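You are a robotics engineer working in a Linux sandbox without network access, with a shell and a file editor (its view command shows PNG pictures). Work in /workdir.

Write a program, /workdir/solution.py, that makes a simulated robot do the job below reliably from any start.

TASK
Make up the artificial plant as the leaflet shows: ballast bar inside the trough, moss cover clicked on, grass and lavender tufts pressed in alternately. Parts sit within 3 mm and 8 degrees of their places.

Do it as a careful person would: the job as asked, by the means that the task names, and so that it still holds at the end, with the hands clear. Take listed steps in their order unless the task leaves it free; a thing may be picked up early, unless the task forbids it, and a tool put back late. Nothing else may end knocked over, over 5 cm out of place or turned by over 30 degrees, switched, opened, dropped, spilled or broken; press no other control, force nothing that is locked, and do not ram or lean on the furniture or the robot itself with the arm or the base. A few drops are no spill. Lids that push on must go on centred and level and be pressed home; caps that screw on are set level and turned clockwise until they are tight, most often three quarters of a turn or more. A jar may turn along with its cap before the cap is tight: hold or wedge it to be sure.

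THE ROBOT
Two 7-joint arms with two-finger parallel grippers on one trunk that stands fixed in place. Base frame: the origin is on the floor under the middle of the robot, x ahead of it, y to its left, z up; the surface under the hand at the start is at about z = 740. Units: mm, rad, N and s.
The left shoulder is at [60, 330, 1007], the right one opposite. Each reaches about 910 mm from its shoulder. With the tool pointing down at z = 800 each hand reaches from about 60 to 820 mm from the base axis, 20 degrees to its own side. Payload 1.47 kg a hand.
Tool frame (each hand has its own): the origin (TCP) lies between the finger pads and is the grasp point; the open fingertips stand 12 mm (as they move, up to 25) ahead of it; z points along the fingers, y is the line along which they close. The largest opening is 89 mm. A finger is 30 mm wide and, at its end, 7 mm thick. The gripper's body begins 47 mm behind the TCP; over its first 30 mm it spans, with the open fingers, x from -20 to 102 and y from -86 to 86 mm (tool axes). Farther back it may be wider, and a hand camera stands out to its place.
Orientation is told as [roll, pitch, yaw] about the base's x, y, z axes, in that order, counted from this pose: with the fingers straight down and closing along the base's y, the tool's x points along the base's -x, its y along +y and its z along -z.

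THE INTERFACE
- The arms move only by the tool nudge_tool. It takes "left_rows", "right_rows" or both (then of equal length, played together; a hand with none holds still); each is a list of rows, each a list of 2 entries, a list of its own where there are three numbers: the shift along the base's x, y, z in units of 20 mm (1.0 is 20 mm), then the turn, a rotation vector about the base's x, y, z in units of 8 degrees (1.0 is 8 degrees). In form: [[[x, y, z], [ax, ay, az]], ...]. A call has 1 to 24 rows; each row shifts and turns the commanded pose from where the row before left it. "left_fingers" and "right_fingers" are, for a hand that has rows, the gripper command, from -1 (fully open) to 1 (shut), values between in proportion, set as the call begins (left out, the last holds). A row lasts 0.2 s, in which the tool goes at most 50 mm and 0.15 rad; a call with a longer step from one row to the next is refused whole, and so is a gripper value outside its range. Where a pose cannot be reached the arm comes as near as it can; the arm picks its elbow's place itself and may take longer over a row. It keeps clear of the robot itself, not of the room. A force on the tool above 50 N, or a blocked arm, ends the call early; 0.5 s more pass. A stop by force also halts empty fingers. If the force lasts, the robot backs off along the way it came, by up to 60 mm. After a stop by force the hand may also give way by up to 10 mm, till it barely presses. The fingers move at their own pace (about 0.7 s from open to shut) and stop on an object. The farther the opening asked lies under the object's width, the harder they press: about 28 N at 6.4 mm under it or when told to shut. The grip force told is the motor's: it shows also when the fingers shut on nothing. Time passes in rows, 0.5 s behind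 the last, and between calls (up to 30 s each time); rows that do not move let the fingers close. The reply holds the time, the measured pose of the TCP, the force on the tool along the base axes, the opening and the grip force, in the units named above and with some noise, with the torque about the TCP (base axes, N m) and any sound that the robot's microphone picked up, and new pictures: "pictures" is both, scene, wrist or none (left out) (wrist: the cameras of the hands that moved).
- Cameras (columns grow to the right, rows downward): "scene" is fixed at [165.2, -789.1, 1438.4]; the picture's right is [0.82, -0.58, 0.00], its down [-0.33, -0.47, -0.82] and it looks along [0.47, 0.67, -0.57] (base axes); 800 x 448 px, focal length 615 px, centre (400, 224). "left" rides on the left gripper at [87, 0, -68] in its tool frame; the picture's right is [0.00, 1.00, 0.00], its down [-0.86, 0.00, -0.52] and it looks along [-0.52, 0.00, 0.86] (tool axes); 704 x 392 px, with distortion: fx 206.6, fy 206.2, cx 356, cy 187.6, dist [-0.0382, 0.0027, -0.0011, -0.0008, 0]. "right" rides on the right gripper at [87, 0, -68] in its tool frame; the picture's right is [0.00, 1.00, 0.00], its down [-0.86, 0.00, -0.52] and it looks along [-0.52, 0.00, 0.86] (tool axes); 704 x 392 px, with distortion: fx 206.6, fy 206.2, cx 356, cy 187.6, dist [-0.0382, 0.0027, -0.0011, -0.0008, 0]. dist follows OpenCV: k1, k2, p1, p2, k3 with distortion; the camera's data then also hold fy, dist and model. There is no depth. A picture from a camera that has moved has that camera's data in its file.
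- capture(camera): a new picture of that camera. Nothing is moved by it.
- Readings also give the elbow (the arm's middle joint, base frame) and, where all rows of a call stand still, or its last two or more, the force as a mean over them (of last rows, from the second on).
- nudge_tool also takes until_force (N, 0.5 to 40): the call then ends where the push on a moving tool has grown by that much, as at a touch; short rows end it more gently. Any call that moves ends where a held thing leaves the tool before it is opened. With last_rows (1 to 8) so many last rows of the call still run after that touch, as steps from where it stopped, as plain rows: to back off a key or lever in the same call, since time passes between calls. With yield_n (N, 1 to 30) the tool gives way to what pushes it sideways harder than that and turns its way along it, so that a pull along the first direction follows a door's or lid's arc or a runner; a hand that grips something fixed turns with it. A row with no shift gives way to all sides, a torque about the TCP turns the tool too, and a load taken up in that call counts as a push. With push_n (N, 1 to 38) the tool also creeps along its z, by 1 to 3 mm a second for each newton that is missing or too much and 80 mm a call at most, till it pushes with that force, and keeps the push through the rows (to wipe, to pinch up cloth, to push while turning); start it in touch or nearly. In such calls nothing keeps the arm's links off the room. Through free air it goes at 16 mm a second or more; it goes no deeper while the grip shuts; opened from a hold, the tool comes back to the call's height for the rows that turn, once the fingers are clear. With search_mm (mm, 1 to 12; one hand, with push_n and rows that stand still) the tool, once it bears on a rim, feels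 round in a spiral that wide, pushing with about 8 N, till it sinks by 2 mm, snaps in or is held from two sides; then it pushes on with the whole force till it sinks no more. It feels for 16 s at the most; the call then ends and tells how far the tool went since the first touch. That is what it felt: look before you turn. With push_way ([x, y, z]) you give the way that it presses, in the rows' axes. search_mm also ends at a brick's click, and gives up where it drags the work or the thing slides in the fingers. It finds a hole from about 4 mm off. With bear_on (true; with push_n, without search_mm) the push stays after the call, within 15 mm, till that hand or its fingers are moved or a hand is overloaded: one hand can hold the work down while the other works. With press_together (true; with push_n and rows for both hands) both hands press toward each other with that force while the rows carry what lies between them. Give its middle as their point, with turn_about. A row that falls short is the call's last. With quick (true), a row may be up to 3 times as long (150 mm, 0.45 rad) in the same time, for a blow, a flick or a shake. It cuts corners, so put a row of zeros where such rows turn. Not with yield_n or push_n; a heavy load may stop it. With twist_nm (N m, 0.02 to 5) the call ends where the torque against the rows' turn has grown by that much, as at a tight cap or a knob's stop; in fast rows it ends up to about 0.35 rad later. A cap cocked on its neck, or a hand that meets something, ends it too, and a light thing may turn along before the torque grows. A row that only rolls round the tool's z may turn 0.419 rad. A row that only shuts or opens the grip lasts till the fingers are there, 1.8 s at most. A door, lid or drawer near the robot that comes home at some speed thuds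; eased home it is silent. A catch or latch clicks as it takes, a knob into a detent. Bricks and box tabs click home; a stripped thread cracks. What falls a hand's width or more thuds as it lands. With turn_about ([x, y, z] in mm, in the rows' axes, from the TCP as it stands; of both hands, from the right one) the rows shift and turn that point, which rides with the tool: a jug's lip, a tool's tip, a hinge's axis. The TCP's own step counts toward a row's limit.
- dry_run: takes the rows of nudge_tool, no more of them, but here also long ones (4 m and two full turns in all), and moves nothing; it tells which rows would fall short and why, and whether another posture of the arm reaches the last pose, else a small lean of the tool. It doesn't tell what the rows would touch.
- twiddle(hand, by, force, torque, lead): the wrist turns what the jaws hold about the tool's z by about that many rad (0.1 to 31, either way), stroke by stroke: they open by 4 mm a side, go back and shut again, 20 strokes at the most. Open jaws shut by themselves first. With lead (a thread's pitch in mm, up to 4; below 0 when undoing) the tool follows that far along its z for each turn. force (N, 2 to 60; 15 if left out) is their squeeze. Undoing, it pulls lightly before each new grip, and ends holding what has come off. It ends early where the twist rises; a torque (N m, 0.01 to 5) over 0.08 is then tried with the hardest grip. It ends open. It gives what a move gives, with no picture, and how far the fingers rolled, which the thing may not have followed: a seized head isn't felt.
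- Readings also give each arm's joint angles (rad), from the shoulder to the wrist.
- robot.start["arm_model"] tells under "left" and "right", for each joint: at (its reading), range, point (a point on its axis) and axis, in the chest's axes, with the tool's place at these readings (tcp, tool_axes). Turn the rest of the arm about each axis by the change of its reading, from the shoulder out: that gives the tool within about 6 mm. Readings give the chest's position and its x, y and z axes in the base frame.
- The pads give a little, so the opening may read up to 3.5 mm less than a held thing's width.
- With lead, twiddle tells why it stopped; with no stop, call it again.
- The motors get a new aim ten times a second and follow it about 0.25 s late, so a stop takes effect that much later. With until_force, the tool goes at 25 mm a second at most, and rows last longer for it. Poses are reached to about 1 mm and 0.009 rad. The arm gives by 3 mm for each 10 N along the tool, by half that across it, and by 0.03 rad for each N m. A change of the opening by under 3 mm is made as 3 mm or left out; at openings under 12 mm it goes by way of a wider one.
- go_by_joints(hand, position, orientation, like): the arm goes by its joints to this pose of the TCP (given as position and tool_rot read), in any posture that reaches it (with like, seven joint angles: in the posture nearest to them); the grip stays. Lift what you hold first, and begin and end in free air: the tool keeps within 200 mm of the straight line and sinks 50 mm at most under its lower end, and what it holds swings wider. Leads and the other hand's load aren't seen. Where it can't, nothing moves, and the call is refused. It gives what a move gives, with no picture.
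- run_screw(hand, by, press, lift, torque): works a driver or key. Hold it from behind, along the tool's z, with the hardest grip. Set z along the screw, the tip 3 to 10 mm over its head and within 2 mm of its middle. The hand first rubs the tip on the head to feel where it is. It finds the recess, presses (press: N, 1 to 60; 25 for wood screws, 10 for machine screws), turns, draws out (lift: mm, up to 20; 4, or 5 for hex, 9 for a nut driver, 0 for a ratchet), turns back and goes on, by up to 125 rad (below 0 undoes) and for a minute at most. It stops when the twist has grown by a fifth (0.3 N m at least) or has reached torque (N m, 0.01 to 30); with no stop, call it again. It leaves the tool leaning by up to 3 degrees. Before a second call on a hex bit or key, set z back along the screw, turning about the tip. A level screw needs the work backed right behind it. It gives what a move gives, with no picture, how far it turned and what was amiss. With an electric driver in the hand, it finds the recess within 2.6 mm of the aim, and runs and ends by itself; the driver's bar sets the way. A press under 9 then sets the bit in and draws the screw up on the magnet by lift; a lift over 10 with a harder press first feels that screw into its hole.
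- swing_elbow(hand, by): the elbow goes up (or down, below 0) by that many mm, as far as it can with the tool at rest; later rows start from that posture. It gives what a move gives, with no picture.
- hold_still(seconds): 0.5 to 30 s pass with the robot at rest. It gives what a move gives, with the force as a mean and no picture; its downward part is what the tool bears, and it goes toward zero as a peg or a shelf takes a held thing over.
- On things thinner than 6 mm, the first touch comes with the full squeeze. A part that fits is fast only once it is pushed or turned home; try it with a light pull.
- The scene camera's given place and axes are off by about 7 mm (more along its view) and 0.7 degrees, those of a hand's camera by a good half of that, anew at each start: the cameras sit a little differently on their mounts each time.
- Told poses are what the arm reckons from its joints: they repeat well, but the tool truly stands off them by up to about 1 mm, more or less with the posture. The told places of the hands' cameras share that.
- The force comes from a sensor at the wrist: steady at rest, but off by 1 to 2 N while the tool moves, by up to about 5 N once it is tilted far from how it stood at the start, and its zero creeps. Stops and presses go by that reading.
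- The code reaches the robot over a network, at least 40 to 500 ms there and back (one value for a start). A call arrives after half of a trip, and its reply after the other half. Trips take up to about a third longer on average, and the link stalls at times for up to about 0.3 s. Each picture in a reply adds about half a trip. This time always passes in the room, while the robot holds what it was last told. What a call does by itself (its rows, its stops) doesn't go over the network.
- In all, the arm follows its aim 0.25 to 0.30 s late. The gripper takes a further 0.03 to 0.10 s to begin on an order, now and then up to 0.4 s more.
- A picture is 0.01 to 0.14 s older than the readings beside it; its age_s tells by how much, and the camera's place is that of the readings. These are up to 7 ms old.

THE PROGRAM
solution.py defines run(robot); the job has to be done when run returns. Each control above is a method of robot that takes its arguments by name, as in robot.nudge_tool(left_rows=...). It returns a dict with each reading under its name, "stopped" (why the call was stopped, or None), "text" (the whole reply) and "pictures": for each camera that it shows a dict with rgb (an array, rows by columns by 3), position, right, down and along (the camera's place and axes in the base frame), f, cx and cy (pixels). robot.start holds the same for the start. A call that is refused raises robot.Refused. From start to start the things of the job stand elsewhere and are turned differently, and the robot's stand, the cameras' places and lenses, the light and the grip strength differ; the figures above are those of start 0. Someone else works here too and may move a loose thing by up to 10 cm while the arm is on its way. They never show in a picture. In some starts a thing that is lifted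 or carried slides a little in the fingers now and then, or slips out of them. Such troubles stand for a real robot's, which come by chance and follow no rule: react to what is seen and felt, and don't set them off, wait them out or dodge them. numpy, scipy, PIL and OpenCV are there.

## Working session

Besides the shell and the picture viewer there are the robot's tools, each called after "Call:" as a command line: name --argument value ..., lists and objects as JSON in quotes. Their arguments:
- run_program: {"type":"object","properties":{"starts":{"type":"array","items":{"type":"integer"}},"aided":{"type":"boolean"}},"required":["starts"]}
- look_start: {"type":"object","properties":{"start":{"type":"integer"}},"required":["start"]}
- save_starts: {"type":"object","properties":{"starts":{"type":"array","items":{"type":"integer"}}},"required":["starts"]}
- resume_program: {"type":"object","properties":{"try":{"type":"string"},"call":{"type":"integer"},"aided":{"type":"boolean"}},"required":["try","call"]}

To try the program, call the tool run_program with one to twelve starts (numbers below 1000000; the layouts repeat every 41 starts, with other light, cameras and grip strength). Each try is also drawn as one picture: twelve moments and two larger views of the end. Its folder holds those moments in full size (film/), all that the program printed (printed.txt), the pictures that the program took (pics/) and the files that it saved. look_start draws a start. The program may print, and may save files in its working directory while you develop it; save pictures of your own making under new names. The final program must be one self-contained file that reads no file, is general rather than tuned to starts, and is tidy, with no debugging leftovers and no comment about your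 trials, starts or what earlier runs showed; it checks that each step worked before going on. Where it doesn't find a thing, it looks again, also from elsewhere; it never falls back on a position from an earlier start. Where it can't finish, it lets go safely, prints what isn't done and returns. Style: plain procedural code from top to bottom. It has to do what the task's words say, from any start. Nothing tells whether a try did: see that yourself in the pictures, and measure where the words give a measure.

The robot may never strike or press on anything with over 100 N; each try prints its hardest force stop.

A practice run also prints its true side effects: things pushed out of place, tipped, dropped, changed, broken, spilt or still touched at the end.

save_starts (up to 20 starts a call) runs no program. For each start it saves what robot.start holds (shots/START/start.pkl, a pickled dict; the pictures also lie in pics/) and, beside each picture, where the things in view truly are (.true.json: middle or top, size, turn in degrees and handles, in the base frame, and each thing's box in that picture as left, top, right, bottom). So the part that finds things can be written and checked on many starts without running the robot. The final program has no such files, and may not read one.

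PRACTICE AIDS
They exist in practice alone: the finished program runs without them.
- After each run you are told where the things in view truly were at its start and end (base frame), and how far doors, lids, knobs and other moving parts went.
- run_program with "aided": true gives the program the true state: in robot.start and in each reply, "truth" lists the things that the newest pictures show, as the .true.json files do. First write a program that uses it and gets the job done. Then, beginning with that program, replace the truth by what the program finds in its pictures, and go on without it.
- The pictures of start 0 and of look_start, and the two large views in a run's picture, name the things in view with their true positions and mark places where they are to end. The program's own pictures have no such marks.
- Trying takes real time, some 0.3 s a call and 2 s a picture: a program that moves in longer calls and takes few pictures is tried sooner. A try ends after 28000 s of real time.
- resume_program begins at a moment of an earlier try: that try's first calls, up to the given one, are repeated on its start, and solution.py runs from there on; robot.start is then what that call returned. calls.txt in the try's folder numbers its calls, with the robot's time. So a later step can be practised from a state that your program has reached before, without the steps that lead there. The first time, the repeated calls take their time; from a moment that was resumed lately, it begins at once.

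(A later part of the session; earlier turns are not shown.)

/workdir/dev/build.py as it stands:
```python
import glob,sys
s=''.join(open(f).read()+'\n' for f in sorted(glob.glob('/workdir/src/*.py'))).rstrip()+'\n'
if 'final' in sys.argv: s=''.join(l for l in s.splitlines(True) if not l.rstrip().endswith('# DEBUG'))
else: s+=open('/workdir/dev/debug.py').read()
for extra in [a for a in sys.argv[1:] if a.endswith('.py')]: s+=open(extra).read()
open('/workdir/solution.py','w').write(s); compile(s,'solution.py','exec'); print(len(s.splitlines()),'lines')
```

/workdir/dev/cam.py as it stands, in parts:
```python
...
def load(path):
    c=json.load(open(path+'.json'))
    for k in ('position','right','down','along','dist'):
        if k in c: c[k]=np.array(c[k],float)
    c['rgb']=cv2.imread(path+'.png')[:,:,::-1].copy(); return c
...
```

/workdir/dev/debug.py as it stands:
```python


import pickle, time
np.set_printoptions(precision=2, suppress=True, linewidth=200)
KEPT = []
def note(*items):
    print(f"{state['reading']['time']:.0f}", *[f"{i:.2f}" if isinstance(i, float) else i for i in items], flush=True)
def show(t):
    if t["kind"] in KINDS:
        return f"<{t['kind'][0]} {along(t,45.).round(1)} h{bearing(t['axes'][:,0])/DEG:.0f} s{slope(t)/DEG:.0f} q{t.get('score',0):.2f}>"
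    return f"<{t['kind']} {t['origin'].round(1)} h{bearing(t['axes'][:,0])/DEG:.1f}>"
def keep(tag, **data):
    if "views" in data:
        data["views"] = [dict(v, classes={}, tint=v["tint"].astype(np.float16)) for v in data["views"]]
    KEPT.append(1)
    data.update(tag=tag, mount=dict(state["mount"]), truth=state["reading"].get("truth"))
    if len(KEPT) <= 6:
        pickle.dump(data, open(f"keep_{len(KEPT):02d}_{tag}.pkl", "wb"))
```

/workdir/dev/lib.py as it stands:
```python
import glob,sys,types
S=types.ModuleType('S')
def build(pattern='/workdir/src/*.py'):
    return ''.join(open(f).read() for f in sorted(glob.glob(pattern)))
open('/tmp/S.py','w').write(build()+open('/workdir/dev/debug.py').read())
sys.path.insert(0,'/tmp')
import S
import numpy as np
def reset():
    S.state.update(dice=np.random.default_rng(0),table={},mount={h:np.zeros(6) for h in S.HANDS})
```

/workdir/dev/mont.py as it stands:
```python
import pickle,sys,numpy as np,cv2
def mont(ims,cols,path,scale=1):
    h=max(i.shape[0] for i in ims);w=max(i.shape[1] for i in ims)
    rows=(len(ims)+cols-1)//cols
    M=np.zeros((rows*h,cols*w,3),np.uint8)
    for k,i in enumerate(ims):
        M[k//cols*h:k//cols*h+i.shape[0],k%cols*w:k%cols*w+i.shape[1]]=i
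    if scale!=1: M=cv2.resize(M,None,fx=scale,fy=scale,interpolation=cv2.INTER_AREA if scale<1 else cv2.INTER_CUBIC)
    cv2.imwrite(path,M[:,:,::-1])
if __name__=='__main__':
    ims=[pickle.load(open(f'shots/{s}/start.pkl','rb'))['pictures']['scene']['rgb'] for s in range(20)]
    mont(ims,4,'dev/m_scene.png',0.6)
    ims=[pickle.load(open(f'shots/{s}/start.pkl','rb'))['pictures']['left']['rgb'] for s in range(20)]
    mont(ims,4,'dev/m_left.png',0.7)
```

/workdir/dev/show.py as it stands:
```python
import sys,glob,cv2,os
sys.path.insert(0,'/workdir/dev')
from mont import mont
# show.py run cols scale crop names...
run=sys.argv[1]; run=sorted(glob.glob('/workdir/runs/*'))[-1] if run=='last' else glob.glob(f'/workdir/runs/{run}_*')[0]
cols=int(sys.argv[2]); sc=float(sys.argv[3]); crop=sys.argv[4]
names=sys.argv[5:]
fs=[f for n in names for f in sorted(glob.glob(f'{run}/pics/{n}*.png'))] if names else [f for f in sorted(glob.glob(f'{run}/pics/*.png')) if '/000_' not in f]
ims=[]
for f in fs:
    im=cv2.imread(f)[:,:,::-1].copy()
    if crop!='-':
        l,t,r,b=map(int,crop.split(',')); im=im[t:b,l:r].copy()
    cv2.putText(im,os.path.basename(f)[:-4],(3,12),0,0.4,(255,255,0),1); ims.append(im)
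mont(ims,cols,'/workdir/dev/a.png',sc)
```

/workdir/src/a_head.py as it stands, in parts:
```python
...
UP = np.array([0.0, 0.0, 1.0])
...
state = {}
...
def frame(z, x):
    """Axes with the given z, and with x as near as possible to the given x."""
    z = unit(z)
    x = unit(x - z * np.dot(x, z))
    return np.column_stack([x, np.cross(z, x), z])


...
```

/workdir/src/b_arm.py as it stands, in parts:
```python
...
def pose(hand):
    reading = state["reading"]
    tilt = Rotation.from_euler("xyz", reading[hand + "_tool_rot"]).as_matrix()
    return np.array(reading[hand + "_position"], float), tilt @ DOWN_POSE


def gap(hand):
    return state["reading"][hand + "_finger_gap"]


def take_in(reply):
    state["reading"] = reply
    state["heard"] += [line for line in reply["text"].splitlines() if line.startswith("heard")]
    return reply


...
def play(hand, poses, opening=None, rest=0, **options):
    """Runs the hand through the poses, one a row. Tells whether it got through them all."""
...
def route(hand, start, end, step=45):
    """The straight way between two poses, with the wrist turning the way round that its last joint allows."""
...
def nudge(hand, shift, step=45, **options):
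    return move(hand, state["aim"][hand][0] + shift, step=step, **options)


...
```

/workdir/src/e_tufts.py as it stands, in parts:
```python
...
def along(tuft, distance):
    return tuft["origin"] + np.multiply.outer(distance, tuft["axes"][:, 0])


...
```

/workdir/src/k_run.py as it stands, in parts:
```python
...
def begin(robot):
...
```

```bash
cd /workdir && head -40 runs/016_start0/printed.txt; ls runs/016_start0 runs/016_start0/pics | head -120; tail -50 runs/016_start0/calls.txt | cut -c1-200
```

```text
8 STEP survey () 0
25 survey <leaflet [844.6 -28.  871.7] h90.0> <rack [552.4 250.2 757. ] h89.8> <trough [ 596.6 -118.6  790. ] h-0.0> <bar [ 723.8 -402.9  768. ] h72.6> <cover [ 581.8 -226.5  757. ] h-0.7> <g [383.8 170.  752.1] h50 s11 q0.51> <l [559.9   2.2 753.4] h-77 s9 q0.51> <l [708.2 276.9 752.2] h-139 s9 q0.49> <g [446.6 320.  752. ] h87 s9 q0.46> <l [677.  128.5 752.2] h23 s10 q0.41> <g [451.3  11.1 751.6] h-166 s8 q0.40> <g [716.1  27.9 751.8] h-164 s9 q0.39>
25 STEP calibrate ('right', 'cover') 0
33 measure right <cover [ 581.2 -227.3  757. ] h-0.7> 1.00 1.05 [0, 1, 2, 3, 4, 5, 6] 0.75
46 calibrate right [-0.32  3.32  4.23 -0.01  0.    0.  ] 19 0.19 <cover [ 575.3 -227.6  757. ] h-0.8>
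46 STEP put_bar_in () 0
51 measure right <trough [ 590.2 -122.5  790. ] h0.5> 0.99 8.16 None None
57 measure right <bar [ 715.5 -403.5  768. ] h72.5> 1.00 8.52 None None
70 grasp right bar 30.00 [ 0.54 -0.23 -0.43]
77 in hand [-0.91 -0.33 -0.77] [-0.    0.24  0.03] 0.70 None None
77 trough aside None
84 bar lowered 0.90 [0.2, 0.2, -2.8]
92 measure right <trough [ 590.5 -122.9  790. ] h0.4> 0.99 0.61 None None
93 bar seated [-0.16 -0.04  0.  ] [0.   0.   0.13] 1.00
93 STEP click_cover_on () 0
96 measure right <trough [ 590.7 -122.7  790. ] h0.4> 1.00 0.27 None None
98 measure right <cover [ 575.2 -227.8  757. ] h-0.8> 1.00 0.31 [0, 1, 2, 3, 4, 5, 6] 0.06
110 grasp right cover 58.10 [-0.65 -0.19 -0.05]
113 in hand [ 0.08 -0.62  0.21] [-0.    0.19  0.02] 1.00 [2, 3, 4, 5] 0.21
113 trough aside None
120 cover lowered 0.90 [-0.2, 0.3, 0.5]
123 cover pressed ['heard: snap'] [ 590.4 -122.3  811.3] [-12.9, -4.8, 25.7]
129 STEP clear_round_planter () 0
129 planter False True
133 measure right <planter [ 591.  -122.6  799.5] h0.5> 1.00 0.50 [0, 1, 2, 3, 4, 5, 6] 0.07
144 grasp right planter 58.10 [0.28 0.18 0.15]
153 put down right <planter [ 540.  -280.   799.5] h-30.0> 0.10
160 STEP calibrate ('left', 'planter') 0
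167 measure left <planter [ 542.4 -279.   799.5] h149.6> 1.00 3.44 [0, 1, 2, 3, 4, 5, 6] 0.38
181 calibrate left [ 1.09  1.91  2.   -0.    0.01 -0.01] 18 0.06 <planter [ 538.7 -280.   799.5] h150.1>
181 STEP survey () 0
204 survey <leaflet [840.6 -28.  871.7] h90.0> <rack [548.9 245.2 757. ] h90.2> <planter [ 540.4 -279.7  799.5] h149.9> <g [380.6 165.3 751.8] h51 s11 q0.54> <l [556.8  -1.3 751.9] h-72 s10 q0.59> <g [447.2   7.  752.2] h-166 s10 q0.46> <l [672.1 121.8 752.2] h24 s9 q0.48> <l [705.4 271.8 752. ] h-134 s10 q0.43> <g [710.1  23.6 751.8] h-165 s11 q0.43> <g [443.9 314.3 751.9] h86 s9 q0.41>
204 STEP plant (0,) 0
204 chosen <g [447.2   7.  752.2] h-166 s10 q0.46> left True 1.50 1.44 34
214 examine <g [443.1   5.9 753.6] h-166 s11 q1.51>
226 grasp left grass 13.90 [1.32 1.36 1.14]
241 offered [ -6.17   2.07 -17.48] [-0.   30.96  1.87] 0.68
249 received 31.20 [-1.6, 0.6, 1.3]
265 inspect [-9.71 -2.12 68.42] [-1.59 -1.65  2.92] 0.44 0.46 [-9.38 -1.21 68.28]
Setback: the tuft's peg is not to be made out.
runs/016_start0:
calls.txt
film
film.png
keep_01_offered.pkl
keep_02_inspect.pkl
pics
printed.txt
solution.py

runs/016_start0/pics:
000_left.json
000_left.png
000_right.json
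000_right.png
000_scene.json
000_scene.png
006_left.json
006_left.png
010_left.json
010_left.png
015_right.json
015_right.png
018_right.json
018_right.png
024_right.json
024_right.png
028_right.json
028_right.png
032_right.json
032_right.png
035_right.json
035_right.png
039_right.json
039_right.png
043_right.json
043_right.png
055_right.json
055_right.png
067_right.json
067_right.png
070_right.json
070_right.png
073_right.json
073_right.png
077_right.json
077_right.png
088_right.json
088_right.png
103_right.json
103_right.png
123_left.json
123_left.png
127_left.json
127_left.png
130_left.json
130_left.png
134_left.json
134_left.png
137_left.json
137_left.png
140_left.json
140_left.png
145_right.json
145_right.png
148_right.json
148_right.png
153_left.json
153_left.png
157_left.json
157_left.png
169_right.json
169_right.png
173_right.json
173_right.png
183_left.json
183_left.png
186_left.json
186_left.png
189_left.json
189_left.png
123 209.8 s nudge_tool
124 211.6 s nudge_tool
125 211.9 s capture
126 213.4 s nudge_tool
127 214.4 s nudge_tool
128 214.6 s capture
129 216.2 s nudge_tool
130 218.3 s nudge_tool
131 220.9 s nudge_tool
132 223.3 s nudge_tool
133 225.5 s nudge_tool
134 227.1 s nudge_tool
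135 228.3 s nudge_tool
136 231.5 s nudge_tool
137 235.2 s nudge_tool
138 237.0 s nudge_tool
139 237.3 s capture
140 240.2 s nudge_tool
141 241.2 s nudge_tool
142 241.4 s capture
143 243.7 s nudge_tool
144 246.6 s nudge_tool
145 248.8 s nudge_tool
146 250.9 s nudge_tool
147 252.7 s nudge_tool
148 254.3 s nudge_tool
149 255.3 s nudge_tool
150 256.3 s nudge_tool
151 256.6 s capture
152 259.8 s nudge_tool
153 260.7 s nudge_tool
154 261.0 s capture
155 264.1 s nudge_tool
156 265.1 s nudge_tool
157 265.4 s capture
158 267.5 s nudge_tool
159 269.1 s nudge_tool
160 270.3 s nudge_tool
161 273.9 s nudge_tool
162 277.3 s nudge_tool
163 279.4 s nudge_tool
164 281.0 s nudge_tool
165 282.2 s nudge_tool
166 283.2 s nudge_tool
167 284.3 s nudge_tool
168 286.3 s nudge_tool
169 287.9 s nudge_tool
170 289.1 s nudge_tool
171 290.1 s nudge_tool
172 291.2 s nudge_tool
```

View /workdir/runs/016_start0/film.png

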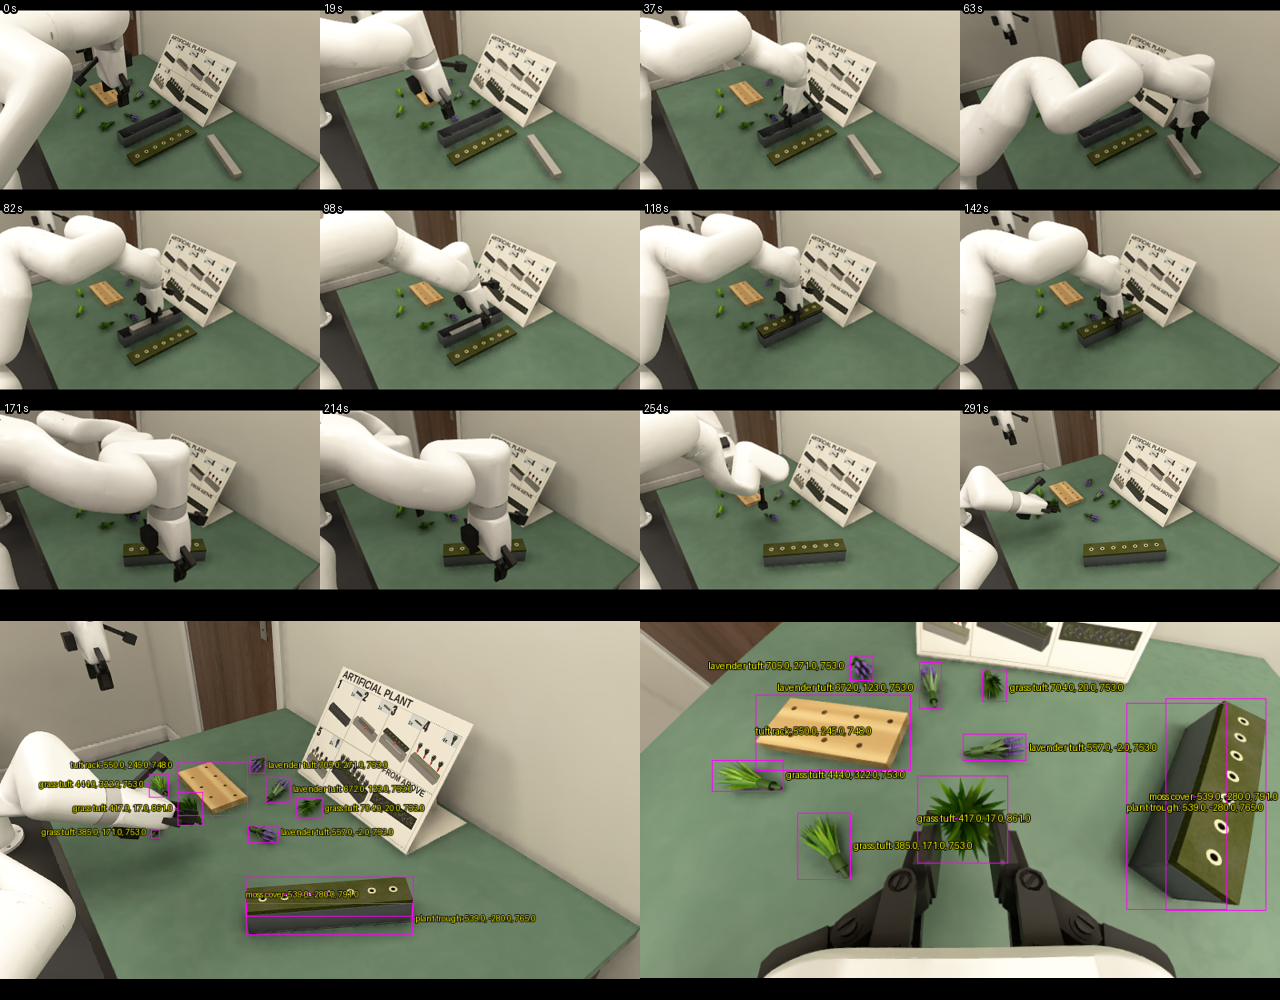

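```bash
cd /workdir && ls runs/016_start0/pics | grep png | tail -12 && python3 dev/show.py last 2 1 - 169 173 183 186 189 157
```

```text
134_left.png
137_left.png
140_left.png
145_right.png
148_right.png
153_left.png
157_left.png
169_right.png
173_right.png
183_left.png
186_left.png
189_left.png
```

View /workdir/dev/a.png

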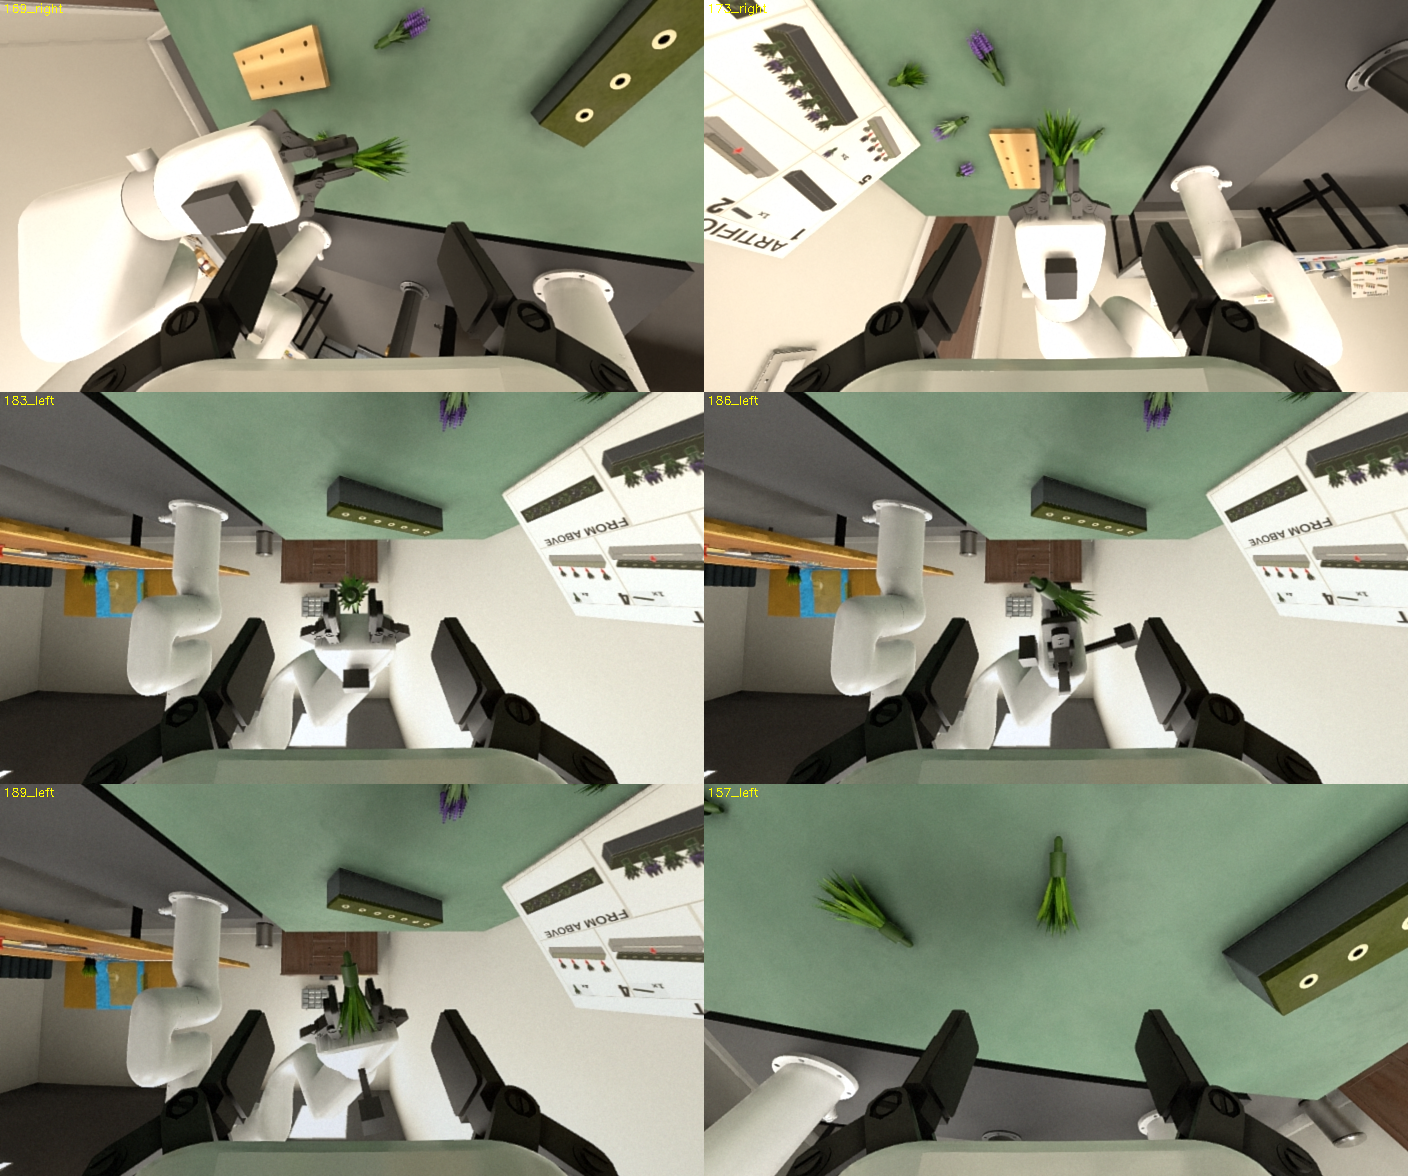

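```bash
cd /workdir && cat > /tmp/t.py <<'E'
import sys; sys.path.insert(0,'/workdir/dev')
from lib import *
import pickle
d=pickle.load(open('runs/016_start0/keep_01_offered.pkl','rb'))
print(d['left'])
print(d['tuft'], S.along(d['tuft'],45.), d['seen'])
for t in d['truth']: print(t)
E
python3 /tmp/t.py; ls runs/016_start0/film; ls runs; grep -n "" dev/collect.py | sed -n 1,10p
```

```text
(array([451.2,  20.7, 954.3]), array([[ 0.  ,  1.  ,  0.01],
       [ 0.58,  0.01, -0.81],
       [-0.81,  0.01, -0.58]]))
{'kind': 'grass', 'origin': array([451.87,  11.82, 925.62]), 'axes': array([[-0.  ,  1.  , -0.  ],
       [-0.42,  0.  ,  0.91],
       [ 0.91,  0.01,  0.42]])} [451.7   -7.28 966.37] {'kind': 'grass', 'origin': array([451.81,  25.34, 935.57]), 'axes': array([[ 0.03,  1.  ,  0.  ],
       [-0.83,  0.02,  0.56],
       [ 0.56, -0.02,  0.83]]), 'score': np.float64(0.6826143005580647)}
{'name': 'plant trough', 'centre': [539.0, -280.0, 765.0], 'size': [292.0, 58.0, 50.0], 'yaw': -30.0, 'tilt': 0, 'foot_top_z': [740.0, 790.0]}
{'name': 'ballast bar', 'centre': [539.0, -280.0, 758.0], 'size': [200.0, 30.0, 28.0], 'yaw': 150.0, 'tilt': 0, 'foot_top_z': [744.0, 772.0]}
{'name': 'moss cover', 'centre': [539.0, -280.0, 791.0], 'size': [292.0, 58.0, 17.0], 'yaw': -30.0, 'tilt': 0, 'foot_top_z': [782.0, 799.0]}
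{'name': 'grass tuft', 'centre': [444.0, 322.0, 753.0], 'size': [33.0, 33.0, 90.0], 'yaw': -173.0, 'tilt': 79, 'foot_top_z': [722.0, 784.0]}
{'name': 'lavender tuft', 'centre': [557.0, -2.0, 753.0], 'size': [33.0, 33.0, 90.0], 'yaw': 3.0, 'tilt': 79, 'foot_top_z': [722.0, 784.0]}
{'name': 'grass tuft', 'centre': [452.0, -19.0, 956.0], 'size': [33.0, 33.0, 90.0], 'yaw': 0.0, 'tilt': 93, 'foot_top_z': [934.0, 978.0]}
{'name': 'lavender tuft', 'centre': [672.0, 123.0, 753.0], 'size': [33.0, 33.0, 90.0], 'yaw': 113.0, 'tilt': 79, 'foot_top_z': [728.0, 778.0]}
{'name': 'grass tuft', 'centre': [704.0, 20.0, 753.0], 'size': [33.0, 33.0, 90.0], 'yaw': -71.0, 'tilt': 79, 'foot_top_z': [727.0, 779.0]}
{'name': 'lavender tuft', 'centre': [705.0, 271.0, 753.0], 'size': [33.0, 33.0, 90.0], 'yaw': -50.0, 'tilt': 79, 'foot_top_z': [726.0, 780.0]}
{'name': 'grass tuft', 'centre': [385.0, 171.0, 753.0], 'size': [33.0, 33.0, 90.0], 'yaw': 137.0, 'tilt': 80, 'foot_top_z': [725.0, 781.0]}
{'name': 'tuft rack', 'centre': [550.0, 245.0, 748.0], 'size': [210.0, 96.0, 17.0], 'yaw': -90.0, 'tilt': 0, 'foot_top_z': [740.0, 757.0]}
{'name': 'leaflet', 'centre': [869.0, -30.0, 873.0], 'size': [420.0, 193.0, 265.0], 'yaw': -90.0, 'tilt': 0, 'foot_top_z': [740.0, 1005.0]}
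00_0s.png
01_19s.png
02_37s.png
03_63s.png
04_82s.png
05_98s.png
06_118s.png
07_142s.png
08_171s.png
09_214s.png
10_254s.png
11_291s.png
002_start1
004_start0
005_start0
006_start0
007_start0
008_start0
009_start0
010_start0
011_start0
012_start0
013_start0
014_start43
014_start47
015_start41
015_start42
015_start44
015_start45
015_start46
015_start49
015_start53
015_start54
015_start55
015_start56
015_start57
015_start59
016_start0
1:import pickle
2:def run(robot):
3:    begin(robot); log=[]
4:    T={}
5:    def seen(r):
6:        for t in r.get('truth',[]): T[(t['name'],tuple(t['centre']))]=t
7:    seen(robot.start)
8:    def shot(h,tag):
9:        play(h,[],rest=1)
10:        r=robot.capture(camera=h); seen(r); c=dict(r['pictures'][h]); c['tag']=tag; c['hand']=h; c['pose']=pose(h)
```

```bash
cd /workdir && for r in 009 010 011 012 013; do echo "== $r"; awk '/^def run/,0' runs/${r}_start0/solution.py | head -50; head -30 runs/${r}_start0/printed.txt | cut -c1-220; done 2>&1 | head -230
```

```text
== 009
def run(robot):
    note(robot.start); h='right'; c=np.array([589,-123])
    print(robot.start.keys())
    R=Ry(D(7.5))@Rz(D(-180))@R0
    move(robot,h,[591,-122,890],R,pictures='scene'); brief(h); print(tr('grass',c))
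    t=tr('grass',c)[0]; p=pose(h)[0]+[591-t[0],-122-t[1],0]
    p[2]=875
    move(robot,h,p,R); brief(h); print(tr('grass',c))
    p[2]=850
    r=move(robot,h,p,R,step=1.5,until_force=1.5,pictures='both'); brief(h); print(tr('grass',c))
    for k in range(10):
        r=note(robot.nudge_tool(right_rows=[[[0,0,-1/20],[0,0,0]]]+[[[0,0,0],[0,0,0]]]*2)); brief(h); print(tr('grass',c))
        if 'snap' in r['text'] or r['right_ft_force'][2]>25: break
    grip(robot,h,gapv(50)); print(tr('grass',c))
    move(robot,h,pose(h)[0]+[0,0,70],pictures='both'); print(tr('grass',c))
dict_keys(['stopped', 'text', 'time', 'left_position', 'left_tool_rot', 'left_ft_force', 'left_wrist_torque', 'left_finger_gap', 'left_gripper_force', 'left_joint angles', 'left_elbow', 'right_position', 'right_tool_rot'
 t 78.7 [591.5, -122.8, 890.6] [0.004, -0.134, -3.136] F [-0.2, 0.2, 0.0] T [-0.03, -0.02, 0.02] gap 31.7 27.3 []
([593.0, -123.0, 866.0], 134.0, 16)
 t 80.0 [588.8, -121.4, 874.7] [-0.003, -0.129, 3.138] F [-0.2, 0.2, -0.1] T [-0.03, -0.02, 0.01] gap 31.7 27.3 []
([590.0, -122.0, 850.0], 134.0, 16)
 t 82.2 [589.1, -121.3, 867.9] [-0.003, -0.129, 3.138] F [-0.1, 0.1, 0.4] T [-0.02, -0.03, 0.01] gap 31.7 27.4 ['stopped in row 7 (right hand): the force on the to']
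([591.0, -121.0, 843.0], 134.0, 16)
 t 83.8 [589.1, -121.3, 867.8] [-0.002, -0.129, 3.138] F [-0.2, -0.1, 2.6] T [-0.02, 0.04, 0.01] gap 31.7 27.5 []
([591.0, -121.0, 843.0], 134.0, 16)
 t 85.1 [589.3, -121.2, 867.8] [-0.002, -0.131, 3.138] F [-0.8, -0.4, 4.2] T [-0.02, 0.07, 0.01] gap 31.7 28.0 []
([591.0, -121.0, 843.0], 134.0, 16)
 t 86.5 [589.5, -121.2, 867.8] [-0.002, -0.131, 3.14] F [-1.3, -0.5, 6.1] T [-0.05, 0.12, 0.01] gap 31.7 27.8 []
([591.0, -121.0, 843.0], 134.0, 16)
 t 87.9 [590.1, -121.2, 867.7] [-0.002, -0.129, 3.138] F [-1.0, -0.7, 7.1] T [-0.05, 0.13, 0.01] gap 31.7 28.3 []
([592.0, -121.0, 843.0], 134.0, 17)
 t 89.3 [590.0, -121.2, 867.7] [-0.003, -0.126, 3.138] F [-0.4, -0.4, 8.1] T [-0.06, 0.11, 0.02] gap 31.7 27.9 []
([592.0, -121.0, 843.0], 134.0, 17)
 t 90.7 [590.5, -121.2, 867.5] [-0.003, -0.126, 3.138] F [-0.3, -0.5, 9.3] T [-0.07, 0.11, 0.02] gap 31.7 27.7 []
([592.0, -121.0, 843.0], 133.0, 17)
 t 92.1 [591.1, -121.1, 867.4] [-0.003, -0.126, 3.138] F [-0.3, -0.5, 9.4] T [-0.05, 0.1, 0.01] gap 31.7 27.8 []
([592.0, -121.0, 843.0], 133.0, 17)
 t 93.5 [591.8, -121.1, 866.9] [-0.005, -0.121, 3.138] F [0.8, -0.3, 10.0] T [-0.05, 0.04, 0.02] gap 31.7 27.8 []
([593.0, -121.0, 842.0], 133.0, 18)
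 t 95.0 [592.1, -121.1, 866.8] [-0.005, -0.121, 3.138] F [0.7, -0.4, 11.3] T [-0.05, 0.08, 0.02] gap 31.7 27.2 []
([593.0, -121.0, 842.0], 133.0, 19)
 t 96.3 [593.1, -121.1, 866.4] [-0.005, -0.119, 3.138] F [1.2, -0.3, 12.1] T [-0.07, 0.05, 0.02] gap 31.7 28.3 []
([594.0, -121.0, 842.0], 133.0, 19)
([540.0, -80.0, 753.0], -116.0, 80)
([540.0, -80.0, 753.0], -113.0, 80)
== 010
def run(robot):
    note(robot.start); h='right'; c=np.array([589,-123])
    R=Ry(D(-8))@Rz(D(-180))@R0
    move(robot,h,[585,-122,890],R,pictures='scene'); brief(h); print(tr('grass',c))
    t=tr('grass',c)[0]; p=pose(h)[0]+[591-t[0],-122-t[1],0]
    p[2]=875
    move(robot,h,p,R); brief(h); print(tr('grass',c))
    p[2]=850
    r=move(robot,h,p,R,step=1.5,until_force=1.5,pictures='both'); brief(h); print(tr('grass',c))
    for k in range(12):
        r=note(robot.nudge_tool(right_rows=[[[0,0,-1/20],[0,0,0]]]+[[[0,0,0],[0,0,0]]]*2)); brief(h); print(tr('grass',c))
        if 'heard' in r['text'] or r['right_ft_force'][2]>25: break
    grip(robot,h,gapv(50)); print(tr('grass',c))
    move(robot,h,pose(h)[0]+[0,0,70],pictures='both'); print(tr('grass',c))
 t 78.7 [584.8, -123.0, 889.5] [0.002, 0.136, -3.14] F [-0.3, 0.2, 0.1] T [-0.02, -0.02, 0.01] gap 31.7 27.9 []
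([593.0, -123.0, 866.0], 135.0, 1)
 t 79.8 [582.9, -121.1, 875.3] [0.002, 0.136, -3.14] F [0.0, 0.3, 0.4] T [-0.04, 0.01, 0.0] gap 31.7 27.8 []
([591.0, -121.0, 852.0], 135.0, 1)
 t 82.8 [583.2, -122.3, 862.0] [-0.007, 0.139, -3.142] F [-0.3, 0.1, 0.1] T [-0.02, -0.03, 0.0] gap 31.7 28.5 ['stopped in row 11 (right hand): the force on the t']
([591.0, -122.0, 838.0], 135.0, 1)
 t 84.3 [583.2, -122.1, 860.9] [-0.007, 0.139, -3.142] F [-0.2, 0.0, 0.1] T [0.01, -0.02, 0.01] gap 31.7 28.0 []
([591.0, -122.0, 837.0], 135.0, 1)
 t 85.8 [583.2, -122.2, 859.7] [-0.007, 0.139, -3.142] F [-0.1, 0.1, 0.1] T [-0.01, -0.01, 0.0] gap 31.7 27.9 []
([591.0, -122.0, 836.0], 135.0, 1)
 t 87.2 [582.9, -122.5, 858.7] [-0.007, 0.139, -3.142] F [-0.2, 0.1, 0.3] T [-0.01, -0.02, 0.01] gap 31.7 27.8 []
([591.0, -122.0, 835.0], 135.0, 1)
 t 88.5 [583.1, -122.2, 857.9] [-0.007, 0.139, -3.142] F [-0.1, 0.1, 0.2] T [-0.02, 0.0, 0.0] gap 31.7 28.0 []
([591.0, -122.0, 834.0], 135.0, 1)
 t 90.1 [583.4, -122.4, 856.7] [-0.007, 0.139, -3.142] F [-0.2, 0.0, 0.3] T [-0.01, -0.02, 0.01] gap 31.7 28.0 []
([591.0, -122.0, 833.0], 135.0, 1)
 t 91.6 [583.1, -122.4, 855.9] [-0.007, 0.139, -3.142] F [-0.4, 0.3, 0.8] T [-0.04, -0.04, 0.0] gap 31.7 28.2 []
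([591.0, -122.0, 832.0], 135.0, 1)
 t 93.0 [583.1, -122.3, 855.9] [-0.005, 0.142, -3.142] F [-0.7, 0.0, 2.7] T [-0.04, -0.03, 0.0] gap 31.7 27.4 []
([591.0, -122.0, 832.0], 135.0, 1)
 t 94.4 [583.1, -122.3, 855.9] [-0.005, 0.142, -3.142] F [-1.2, -0.3, 4.3] T [-0.06, -0.01, 0.0] gap 31.7 28.0 []
([591.0, -122.0, 832.0], 135.0, 1)
 t 95.8 [583.2, -122.2, 855.9] [-0.005, 0.142, -3.142] F [-2.1, -0.5, 5.7] T [-0.1, 0.01, 0.0] gap 31.7 28.3 []
([591.0, -122.0, 832.0], 135.0, 1)
 t 97.2 [583.2, -122.1, 855.9] [-0.002, 0.143, -3.14] F [-3.0, -0.6, 7.5] T [-0.14, 0.06, -0.01] gap 31.7 27.9 []
([591.0, -122.0, 832.0], 135.0, 0)
 t 98.6 [583.3, -122.0, 855.9] [-0.002, 0.143, -3.14] F [-3.7, -1.1, 8.9] T [-0.16, 0.05, -0.01] gap 31.7 27.4 []
([592.0, -122.0, 832.0], 135.0, 1)
 t 100.0 [583.4, -122.1, 855.8] [-0.003, 0.147, -3.14] F [-3.3, -0.5, 10.1] T [-0.12, 0.04, -0.01] gap 31.7 27.8 []
([592.0, -122.0, 832.0], 135.0, 1)
== 011
def run(robot):
    note(robot.start); h='right'; c=np.array([589,-123])
    R=Ry(D(-8))@Rz(D(-180))@R0
    move(robot,h,[585,-122,890],R,pictures='scene')
    t=tr('grass',c)[0]; p=pose(h)[0]+[591-t[0],-122-t[1],0]
    p[2]=875
    move(robot,h,p,R); brief(h); print(tr('grass',c))
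    p[2]=850
    r=move(robot,h,p,R,step=1.5,until_force=5); brief(h); print(tr('grass',c))
    for k in range(12):
        r=note(robot.nudge_tool(right_rows=[[[0,0,-2/20],[0,0,0]]]+[[[0,0,0],[0,0,0]]]*2)); brief(h); print(tr('grass',c))
        if 'heard' in r['text'] or r['right_ft_force'][2]>30: break
    grip(robot,h,gapv(40)); brief(h); print(tr('grass',c))
    move(robot,h,[583,-122,856],R);grip(robot,h,1);
    for k in range(6):
        r=note(robot.nudge_tool(right_rows=[[[0,0,1/20],[0,0,0]]]+[[[0,0,0],[0,0,0]]]*2)); brief(h); print(tr('grass',c))
    grip(robot,h,gapv(50)); print(tr('grass',c))
    move(robot,h,pose(h)[0]+[0,0,70],pictures='both'); print(tr('grass',c))
    move(robot,h,[500,-300,950],Rz(D(-90))@R0)
    move(robot,h,[590,-230,830],Rz(D(-90))@Ry(D(-5))@R0,pictures='wrist')
    move(robot,h,[500,-300,950],Rz(D(-90))@R0)
    joints(robot,h,[590,-200,900],Rz(D(90))@Ry(D(-30))@R0)
    move(robot,h,[590,-160,815],Rz(D(90))@Ry(D(-40))@R0,fingers=-1,pictures='wrist')
 t 79.8 [582.9, -121.1, 875.3] [0.002, 0.136, -3.14] F [0.0, 0.3, 0.4] T [-0.04, 0.01, 0.0] gap 31.7 27.8 []
([591.0, -121.0, 852.0], 135.0, 1)
 t 83.9 [583.1, -122.3, 855.9] [-0.007, 0.139, -3.142] F [-0.1, 0.0, 0.6] T [0.01, -0.03, 0.01] gap 31.7 28.5 ['stopped in row 17 (right hand): the force on the t']
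([591.0, -122.0, 832.0], 135.0, 1)
 t 85.3 [583.2, -122.2, 855.9] [-0.005, 0.141, -3.142] F [-1.6, -0.5, 3.5] T [-0.05, 0.01, 0.0] gap 31.7 28.0 []
([591.0, -122.0, 832.0], 135.0, 1)
 t 86.7 [583.3, -122.1, 855.9] [-0.004, 0.141, -3.142] F [-3.2, -1.2, 6.7] T [-0.11, 0.07, 0.0] gap 31.7 28.0 []
([591.0, -122.0, 832.0], 135.0, 1)
 t 88.1 [583.3, -122.0, 855.8] [-0.003, 0.145, -3.14] F [-3.7, -0.9, 9.4] T [-0.08, 0.05, 0.0] gap 31.7 28.3 []
([591.0, -122.0, 832.0], 135.0, 1)
 t 89.5 [583.8, -121.9, 855.7] [-0.003, 0.148, -3.14] F [-4.8, -1.5, 12.3] T [-0.1, 0.04, -0.01] gap 31.7 27.8 []
([592.0, -122.0, 832.0], 135.0, 1)
 t 90.9 [585.8, -121.9, 855.7] [-0.005, 0.154, -3.142] F [-4.2, -1.7, 14.2] T [-0.1, 0.01, -0.01] gap 31.7 27.8 []
([593.0, -122.0, 832.0], 135.0, 3)
 t 92.3 [586.2, -121.7, 855.6] [-0.005, 0.157, 3.142] F [-3.9, -2.3, 16.7] T [-0.12, -0.04, -0.01] gap 31.7 28.2 []
([593.0, -122.0, 832.0], 135.0, 3)
 t 93.7 [586.6, -121.7, 855.6] [-0.007, 0.16, 3.142] F [-3.2, -1.7, 18.7] T [-0.09, -0.08, -0.01] gap 31.7 28.3 []
([594.0, -122.0, 832.0], 135.0, 4)
 t 95.1 [587.1, -121.5, 855.5] [-0.007, 0.164, 3.14] F [-3.6, -2.5, 21.4] T [-0.15, -0.09, -0.02] gap 31.7 27.7 []
([594.0, -122.0, 833.0], 135.0, 4)
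 t 96.5 [588.4, -121.6, 855.6] [-0.009, 0.167, 3.14] F [-2.8, -1.9, 23.1] T [-0.12, -0.12, -0.01] gap 31.7 27.2 []
([595.0, -122.0, 833.0], 135.0, 5)
 t 97.8 [589.0, -121.2, 855.2] [-0.009, 0.171, 3.14] F [-4.1, -2.8, 26.0] T [-0.17, -0.16, -0.01] gap 31.7 27.9 []
([596.0, -121.0, 833.0], 135.0, 6)
 t 99.3 [589.2, -121.0, 855.2] [-0.01, 0.173, 3.142] F [-4.6, -2.6, 27.4] T [-0.15, -0.18, -0.01] gap 31.7 28.4 []
([596.0, -121.0, 833.0], 135.0, 6)
 t 100.8 [589.7, -120.4, 855.0] [-0.012, 0.178, 3.14] F [-5.1, -2.0, 29.8] T [-0.1, -0.21, -0.03] gap 31.7 27.5 []
([596.0, -121.0, 833.0], 135.0, 6)
 t 103.2 [589.9, -120.9, 854.2] [-0.012, 0.178, 3.142] F [-0.1, 0.3, 0.0] T [-0.04, 0.0, 0.0] gap 40.1 0.1 []
([592.0, -121.0, 832.0], 135.0, 0)
== 012
def run(robot):
    note(robot.start); setup(robot.start); h='right'; c=np.array([552,-123])
    R=Ry(D(-8))@Rz(D(-180))@R0
    move(robot,h,[546,-122,890],R,pictures='scene')
    t=tr('grass',c)[0]; p=pose(h)[0]+[552-t[0],-122-t[1],0]
    p[2]=875
    move(robot,h,p,R); brief(h); print(tr('grass',c))
    p[2]=850
    r=move(robot,h,p,R,step=1.5,until_force=3); brief(h); print(tr('grass',c))
    for k in range(12):
        r=step(robot,h,[0,0,-1.5]); brief(h); print(tr('grass',c))
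        if 'heard' in r['text'] or r['right_ft_force'][2]>30: break
    for k in range(k//2+5):
        r=step(robot,h,[0,0,3]); brief(h); print(tr('grass',c))
    grip(robot,h,gapv(50)); print(tr('grass',c))
    move(robot,h,pose(h)[0]+[0,0,70],pictures='both'); print(tr('grass',c))
 t 80.0 [544.1, -121.9, 875.6] [0.005, 0.141, 3.14] F [-0.3, 0.0, 0.1] T [0.0, -0.03, 0.01] gap 31.7 28.4 []
([552.0, -122.0, 852.0], 135.0, 0)
 t 82.5 [544.2, -121.6, 865.7] [0.0, 0.145, 3.138] F [-0.4, 0.0, 0.1] T [-0.03, -0.04, 0.0] gap 31.7 27.7 ['stopped in row 9 (right hand): the force on the to']
([552.0, -122.0, 842.0], 135.0, 0)
 t 83.9 [544.2, -121.6, 865.6] [0.0, 0.145, 3.138] F [-0.9, -0.4, 2.5] T [-0.04, 0.0, 0.0] gap 31.7 28.0 []
([552.0, -122.0, 842.0], 135.0, 0)
 t 85.3 [544.0, -121.8, 865.3] [0.0, 0.145, 3.138] F [-1.6, -0.7, 4.2] T [-0.05, 0.0, 0.0] gap 31.7 27.8 []
([552.0, -122.0, 842.0], 135.0, 0)
 t 86.7 [543.9, -121.7, 861.0] [-0.002, 0.145, 3.138] F [-0.4, -0.2, 0.0] T [0.0, -0.01, 0.0] gap 31.7 27.9 []
([552.0, -122.0, 837.0], 135.0, 0)
 t 88.1 [543.9, -121.7, 860.1] [-0.002, 0.145, 3.138] F [-0.3, 0.0, 0.1] T [-0.01, -0.01, 0.0] gap 31.7 27.9 []
([552.0, -122.0, 836.0], 135.0, 0)
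 t 89.5 [543.8, -121.8, 858.2] [0.0, 0.145, 3.138] F [-0.6, -0.2, 0.3] T [-0.02, -0.02, 0.0] gap 31.7 27.5 []
([552.0, -122.0, 834.0], 135.0, 0)
 t 90.9 [543.7, -121.8, 857.1] [0.0, 0.145, 3.138] F [-0.3, -0.2, 0.5] T [-0.02, 0.0, 0.0] gap 31.7 27.7 []
([552.0, -122.0, 834.0], 135.0, 0)
 t 92.3 [543.8, -121.7, 857.0] [0.0, 0.145, 3.138] F [-1.5, -0.7, 3.6] T [-0.05, 0.02, 0.0] gap 31.7 28.0 []
([552.0, -122.0, 834.0], 135.0, 0)
 t 93.7 [544.0, -121.6, 857.0] [0.0, 0.145, 3.138] F [-2.2, -1.2, 5.5] T [-0.06, 0.07, 0.0] gap 31.7 27.7 []
([552.0, -122.0, 833.0], 135.0, 0)
 t 95.1 [544.2, -121.5, 856.9] [0.0, 0.147, 3.138] F [-3.8, -1.8, 8.8] T [-0.11, 0.11, -0.01] gap 31.7 27.5 []
([553.0, -122.0, 833.0], 135.0, 0)
 t 96.5 [544.8, -121.3, 856.8] [0.0, 0.148, 3.138] F [-4.3, -2.1, 10.2] T [-0.13, 0.08, -0.01] gap 31.7 27.9 []
([553.0, -122.0, 833.0], 135.0, 1)
 t 97.8 [545.0, -121.1, 856.7] [0.002, 0.15, 3.137] F [-4.2, -2.8, 11.5] T [-0.19, 0.06, -0.02] gap 31.7 28.2 []
([553.0, -121.0, 833.0], 135.0, 1)
 t 99.3 [545.0, -121.6, 855.9] [0.0, 0.155, 3.137] F [-4.1, -2.7, 12.7] T [-0.14, -0.05, -0.01] gap 31.7 27.6 ['heard: snap']
([553.0, -122.0, 832.0], 135.0, 1)
 t 100.8 [545.1, -121.7, 855.9] [-0.002, 0.153, 3.137] F [-1.4, -1.1, 7.5] T [-0.09, -0.12, -0.02] gap 31.7 27.8 []
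([553.0, -122.0, 832.0], 135.0, 1)
== 013
def run(robot):
    note(robot.start); setup(robot.start); h='left'
    c=np.array([444,322.]); a=np.array([np.cos(D(97)),np.sin(D(97))]); R=Rz(D(97))@R0
    joints(robot,h,[*(c-27*a),900],R)
    move(robot,h,[*(c-27*a),800],R,fingers=gapv(44),pictures='wrist')
    for s,z in [(18,767),(18,766),(14,767),(22,767),(26,767),(30,767),(45,767),(65,767),(65,774)]:
        c=np.array(tr('grass',c)[0][:2]); p=c+(s-45)*a
        move(robot,h,[*p,800],R)
        move(robot,h,[*p,z],R,hold=1,step=15); o=[tr('grass',c)]
        grip(robot,h,1,n=6); o.append(tr('grass',c)); g=S['last']['left_finger_gap']
        move(robot,h,[*p,800],R); o.append(tr('grass',c))
        note(robot.hold_still(seconds=10)); o.append(tr('grass',c))
        move(robot,h,[*p,800],Rx(D(30))@R);move(robot,h,[*p,800],Rx(D(-30))@R);move(robot,h,[*p,800],R); o.append(tr('grass',c))
        print(s,z,g,S['last']['left_finger_gap'],' '.join(f'{[int(v) for v in x[0]]} {x[2]}' for x in o))
        move(robot,h,[*p,z+2],R,hold=1,step=15)
        grip(robot,h,gapv(44),n=4)
    move(robot,h,[*c,950])
    # look at the right hand
    joints(robot,'right',[450,-120,950],Rz(D(180))@R0)
    joints(robot,'left',[520,130,1010],frame([0,-np.cos(D(31)),-np.sin(D(31))],[0,0,-1]))
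    r=robot.capture(camera='left')
    move(robot,'right',[450,-120,950],Rz(D(90))@R0,fingers=gapv(14)); r=robot.capture(camera='left'); brief('right')
joints left [ 0.11 -0.18 -0.02  2.44 -0.    0.88 -1.36] 0.0 [0.124, -0.182, -0.033, 2.443, -0.009, 0.878, -1.351] 2.3 None
18 767 13.9 13.7 [444, 322, 753] 79 [444, 323, 755] 83 [444, 323, 788] 83 [444, 324, 788] 83 [445, 323, 788] 83
18 766 13.9 13.7 [459, 322, 753] 80 [459, 323, 753] 80 [459, 322, 787] 80 [460, 322, 786] 80 [460, 323, 787] 79
14 767 13.9 13.7 [467, 323, 753] 79 [468, 322, 755] 78 [468, 322, 788] 79 [468, 322, 787] 79 [468, 323, 788] 79
22 767 15.1 14.9 [472, 321, 753] 79 [479, 323, 753] 81 [465, 321, 773] 80 [466, 322, 773] 80 [472, 323, 780] 80
26 767 17.5 17.5 [473, 323, 753] 80 [474, 324, 755] 81 [472, 324, 787] 81 [473, 324, 787] 81 [473, 324, 787] 81
30 767 19.7 19.2 [479, 321, 753] 79 [479, 323, 754] 80 [479, 323, 787] 80 [479, 323, 786] 80 [478, 324, 786] 80
45 767 31.2 31.2 [481, 321, 753] 79 [480, 321, 754] 79 [479, 321, 787] 78 [479, 321, 788] 78 [479, 321, 787] 78
65 767 31.7 31.7 [481, 321, 753] 79 [480, 320, 753] 80 [480, 320, 787] 81 [481, 320, 787] 81 [481, 320, 786] 80
65 774 31.9 31.9 [479, 320, 753] 80 [478, 321, 753] 80 [478, 320, 779] 80 [478, 320, 779] 80 [478, 320, 780] 80
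joints right [ 0.41 -0.07  0.08  2.17  0.01  1.04  0.49] 0.0 [0.541, -0.068, -0.047, 2.168, -0.002, 1.042, 0.494] 246.7 None
joints left [0.01 0.05 0.01 2.12 1.12 1.26 1.05] 0.0 [-0.077, 0.049, 0.099, 2.117, 1.114, 1.258, 1.056] 250.5 None
 t 254.3 [450.0, -119.9, 949.8] [0.005, 0.002, 1.564] F [0.2, 0.1, 0.2] T [-0.01, 0.04, 0.0] gap 13.7 0.1 []
```

```bash
cd /workdir && cat >> dev/debug.py <<'E'
def true_tuft(hand, camera=None):
    r = state["robot"].capture(camera=camera or hand)
    p, a = pose(hand)
    ts = sorted([t for t in r.get("truth", []) if "tuft" in t["name"] and "rack" not in t["name"]], key=lambda t: np.linalg.norm(p - t["centre"]))
    if not ts: return None
    t = ts[0]
    return t["name"][0], t["centre"], t["yaw"], t["tilt"], (np.array(t["centre"]) - p) @ a, gap(hand), state["reading"][hand + "_gripper_force"]
E
cat > /tmp/x.py <<'E'

def run(robot):
    begin(robot); h="left"
    note(pose(h)[0], true_tuft(h))
    nudge(h, 25*UP, step=8); note(true_tuft(h))
    nudge(h, 50*UP); note(true_tuft(h))
    take_in(robot.hold_still(seconds=10)); note(true_tuft(h))
    end=np.array([451.2,20.7,954.3]), frame([0,-0.81,-0.58],[0,0.58,-0.81])
    ps=route(h,state["aim"][h],end,35)
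    for k in range(0,len(ps),4):
        play(h,ps[k:k+4]); note(k,true_tuft(h))
    take_in(robot.hold_still(seconds=10)); note(true_tuft(h))
E
python3 dev/build.py /tmp/x.py
```

```text
1505 lines
```

Call:
resume_program --try "016_start0" --call 133 --aided true

```text
start 0: the program ran to its end; ended at 257 s after 15 calls; force stops 0; side effects: grass tuft is still touched; picture: runs/017_start0/film.png
truly, at the start (base frame, mm): plant trough middle [589.0, -123.0, 765.0], turned 0.0 degrees; ballast bar middle [714.0, -403.0, 754.0], turned -108.0 degrees; moss cover middle [574.0, -228.0, 748.0], turned -1.0 degrees; grass tuft middle [444.0, 322.0, 753.0], turned -173.0 degrees; lavender tuft middle [557.0, -2.0, 753.0], turned 3.0 degrees; grass tuft middle [441.0, 6.0, 753.0], turned -74.0 degrees; lavender tuft middle [672.0, 123.0, 753.0], turned 113.0 degrees; grass tuft middle [704.0, 20.0, 753.0], turned -71.0 degrees; lavender tuft middle [705.0, 271.0, 753.0], turned -50.0 degrees; grass tuft middle [385.0, 171.0, 753.0], turned 137.0 degrees; tuft rack middle [550.0, 245.0, 748.0], turned -90.0 degrees
truly, at the end (base frame, mm): plant trough middle [539.0, -280.0, 765.0], turned -30.0 degrees; moss cover middle [539.0, -280.0, 791.0], turned -30.0 degrees; lavender tuft middle [557.0, -2.0, 753.0], turned 3.0 degrees; grass tuft middle [451.0, -18.0, 964.0], turned 5.0 degrees; grass tuft middle [704.0, 20.0, 753.0], turned -71.0 degrees; grass tuft middle [385.0, 171.0, 753.0], turned 137.0 degrees; leaflet middle [869.0, -30.0, 873.0], turned -90.0 degrees
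226 [468.3  13.7 769.3] ('g', [441.0, 6.0, 753.0], -74.0, 82, array([-28.3 ,   0.54,  16.4 ]), 13.9, 27.6)
228 ('g', [439.0, 5.0, 770.0], -81.0, 117, array([-30.34,   0.82,  24.21]), 13.9, 0.4)
229 ('g', [439.0, 5.0, 818.0], -82.0, 123, array([-29.66,   0.75,  25.96]), 13.7, 27.6)
240 ('g', [440.0, 5.0, 818.0], -82.0, 123, array([-29.05,   0.6 ,  26.3 ]), 13.7, 28.2)
242 0 ('g', [440.0, -11.0, 862.0], -53.0, 110, array([-29.25,   0.54,  26.73]), 13.7, 28.2)
244 4 ('g', [445.0, -19.0, 913.0], -20.0, 89, array([-29.74,   0.34,  26.61]), 13.7, 27.9)
246 8 ('g', [452.0, -18.0, 964.0], 5.0, 69, array([-30.25,   0.94,  26.38]), 13.7, 27.7)
257 ('g', [451.0, -18.0, 964.0], 5.0, 69, array([-30.16,   0.11,  26.19]), 13.7, 27.7)
```

```bash
cd /workdir && python3 dev/show.py 016 2 1 - 039 055 070 088
```

```text
(no output)
```

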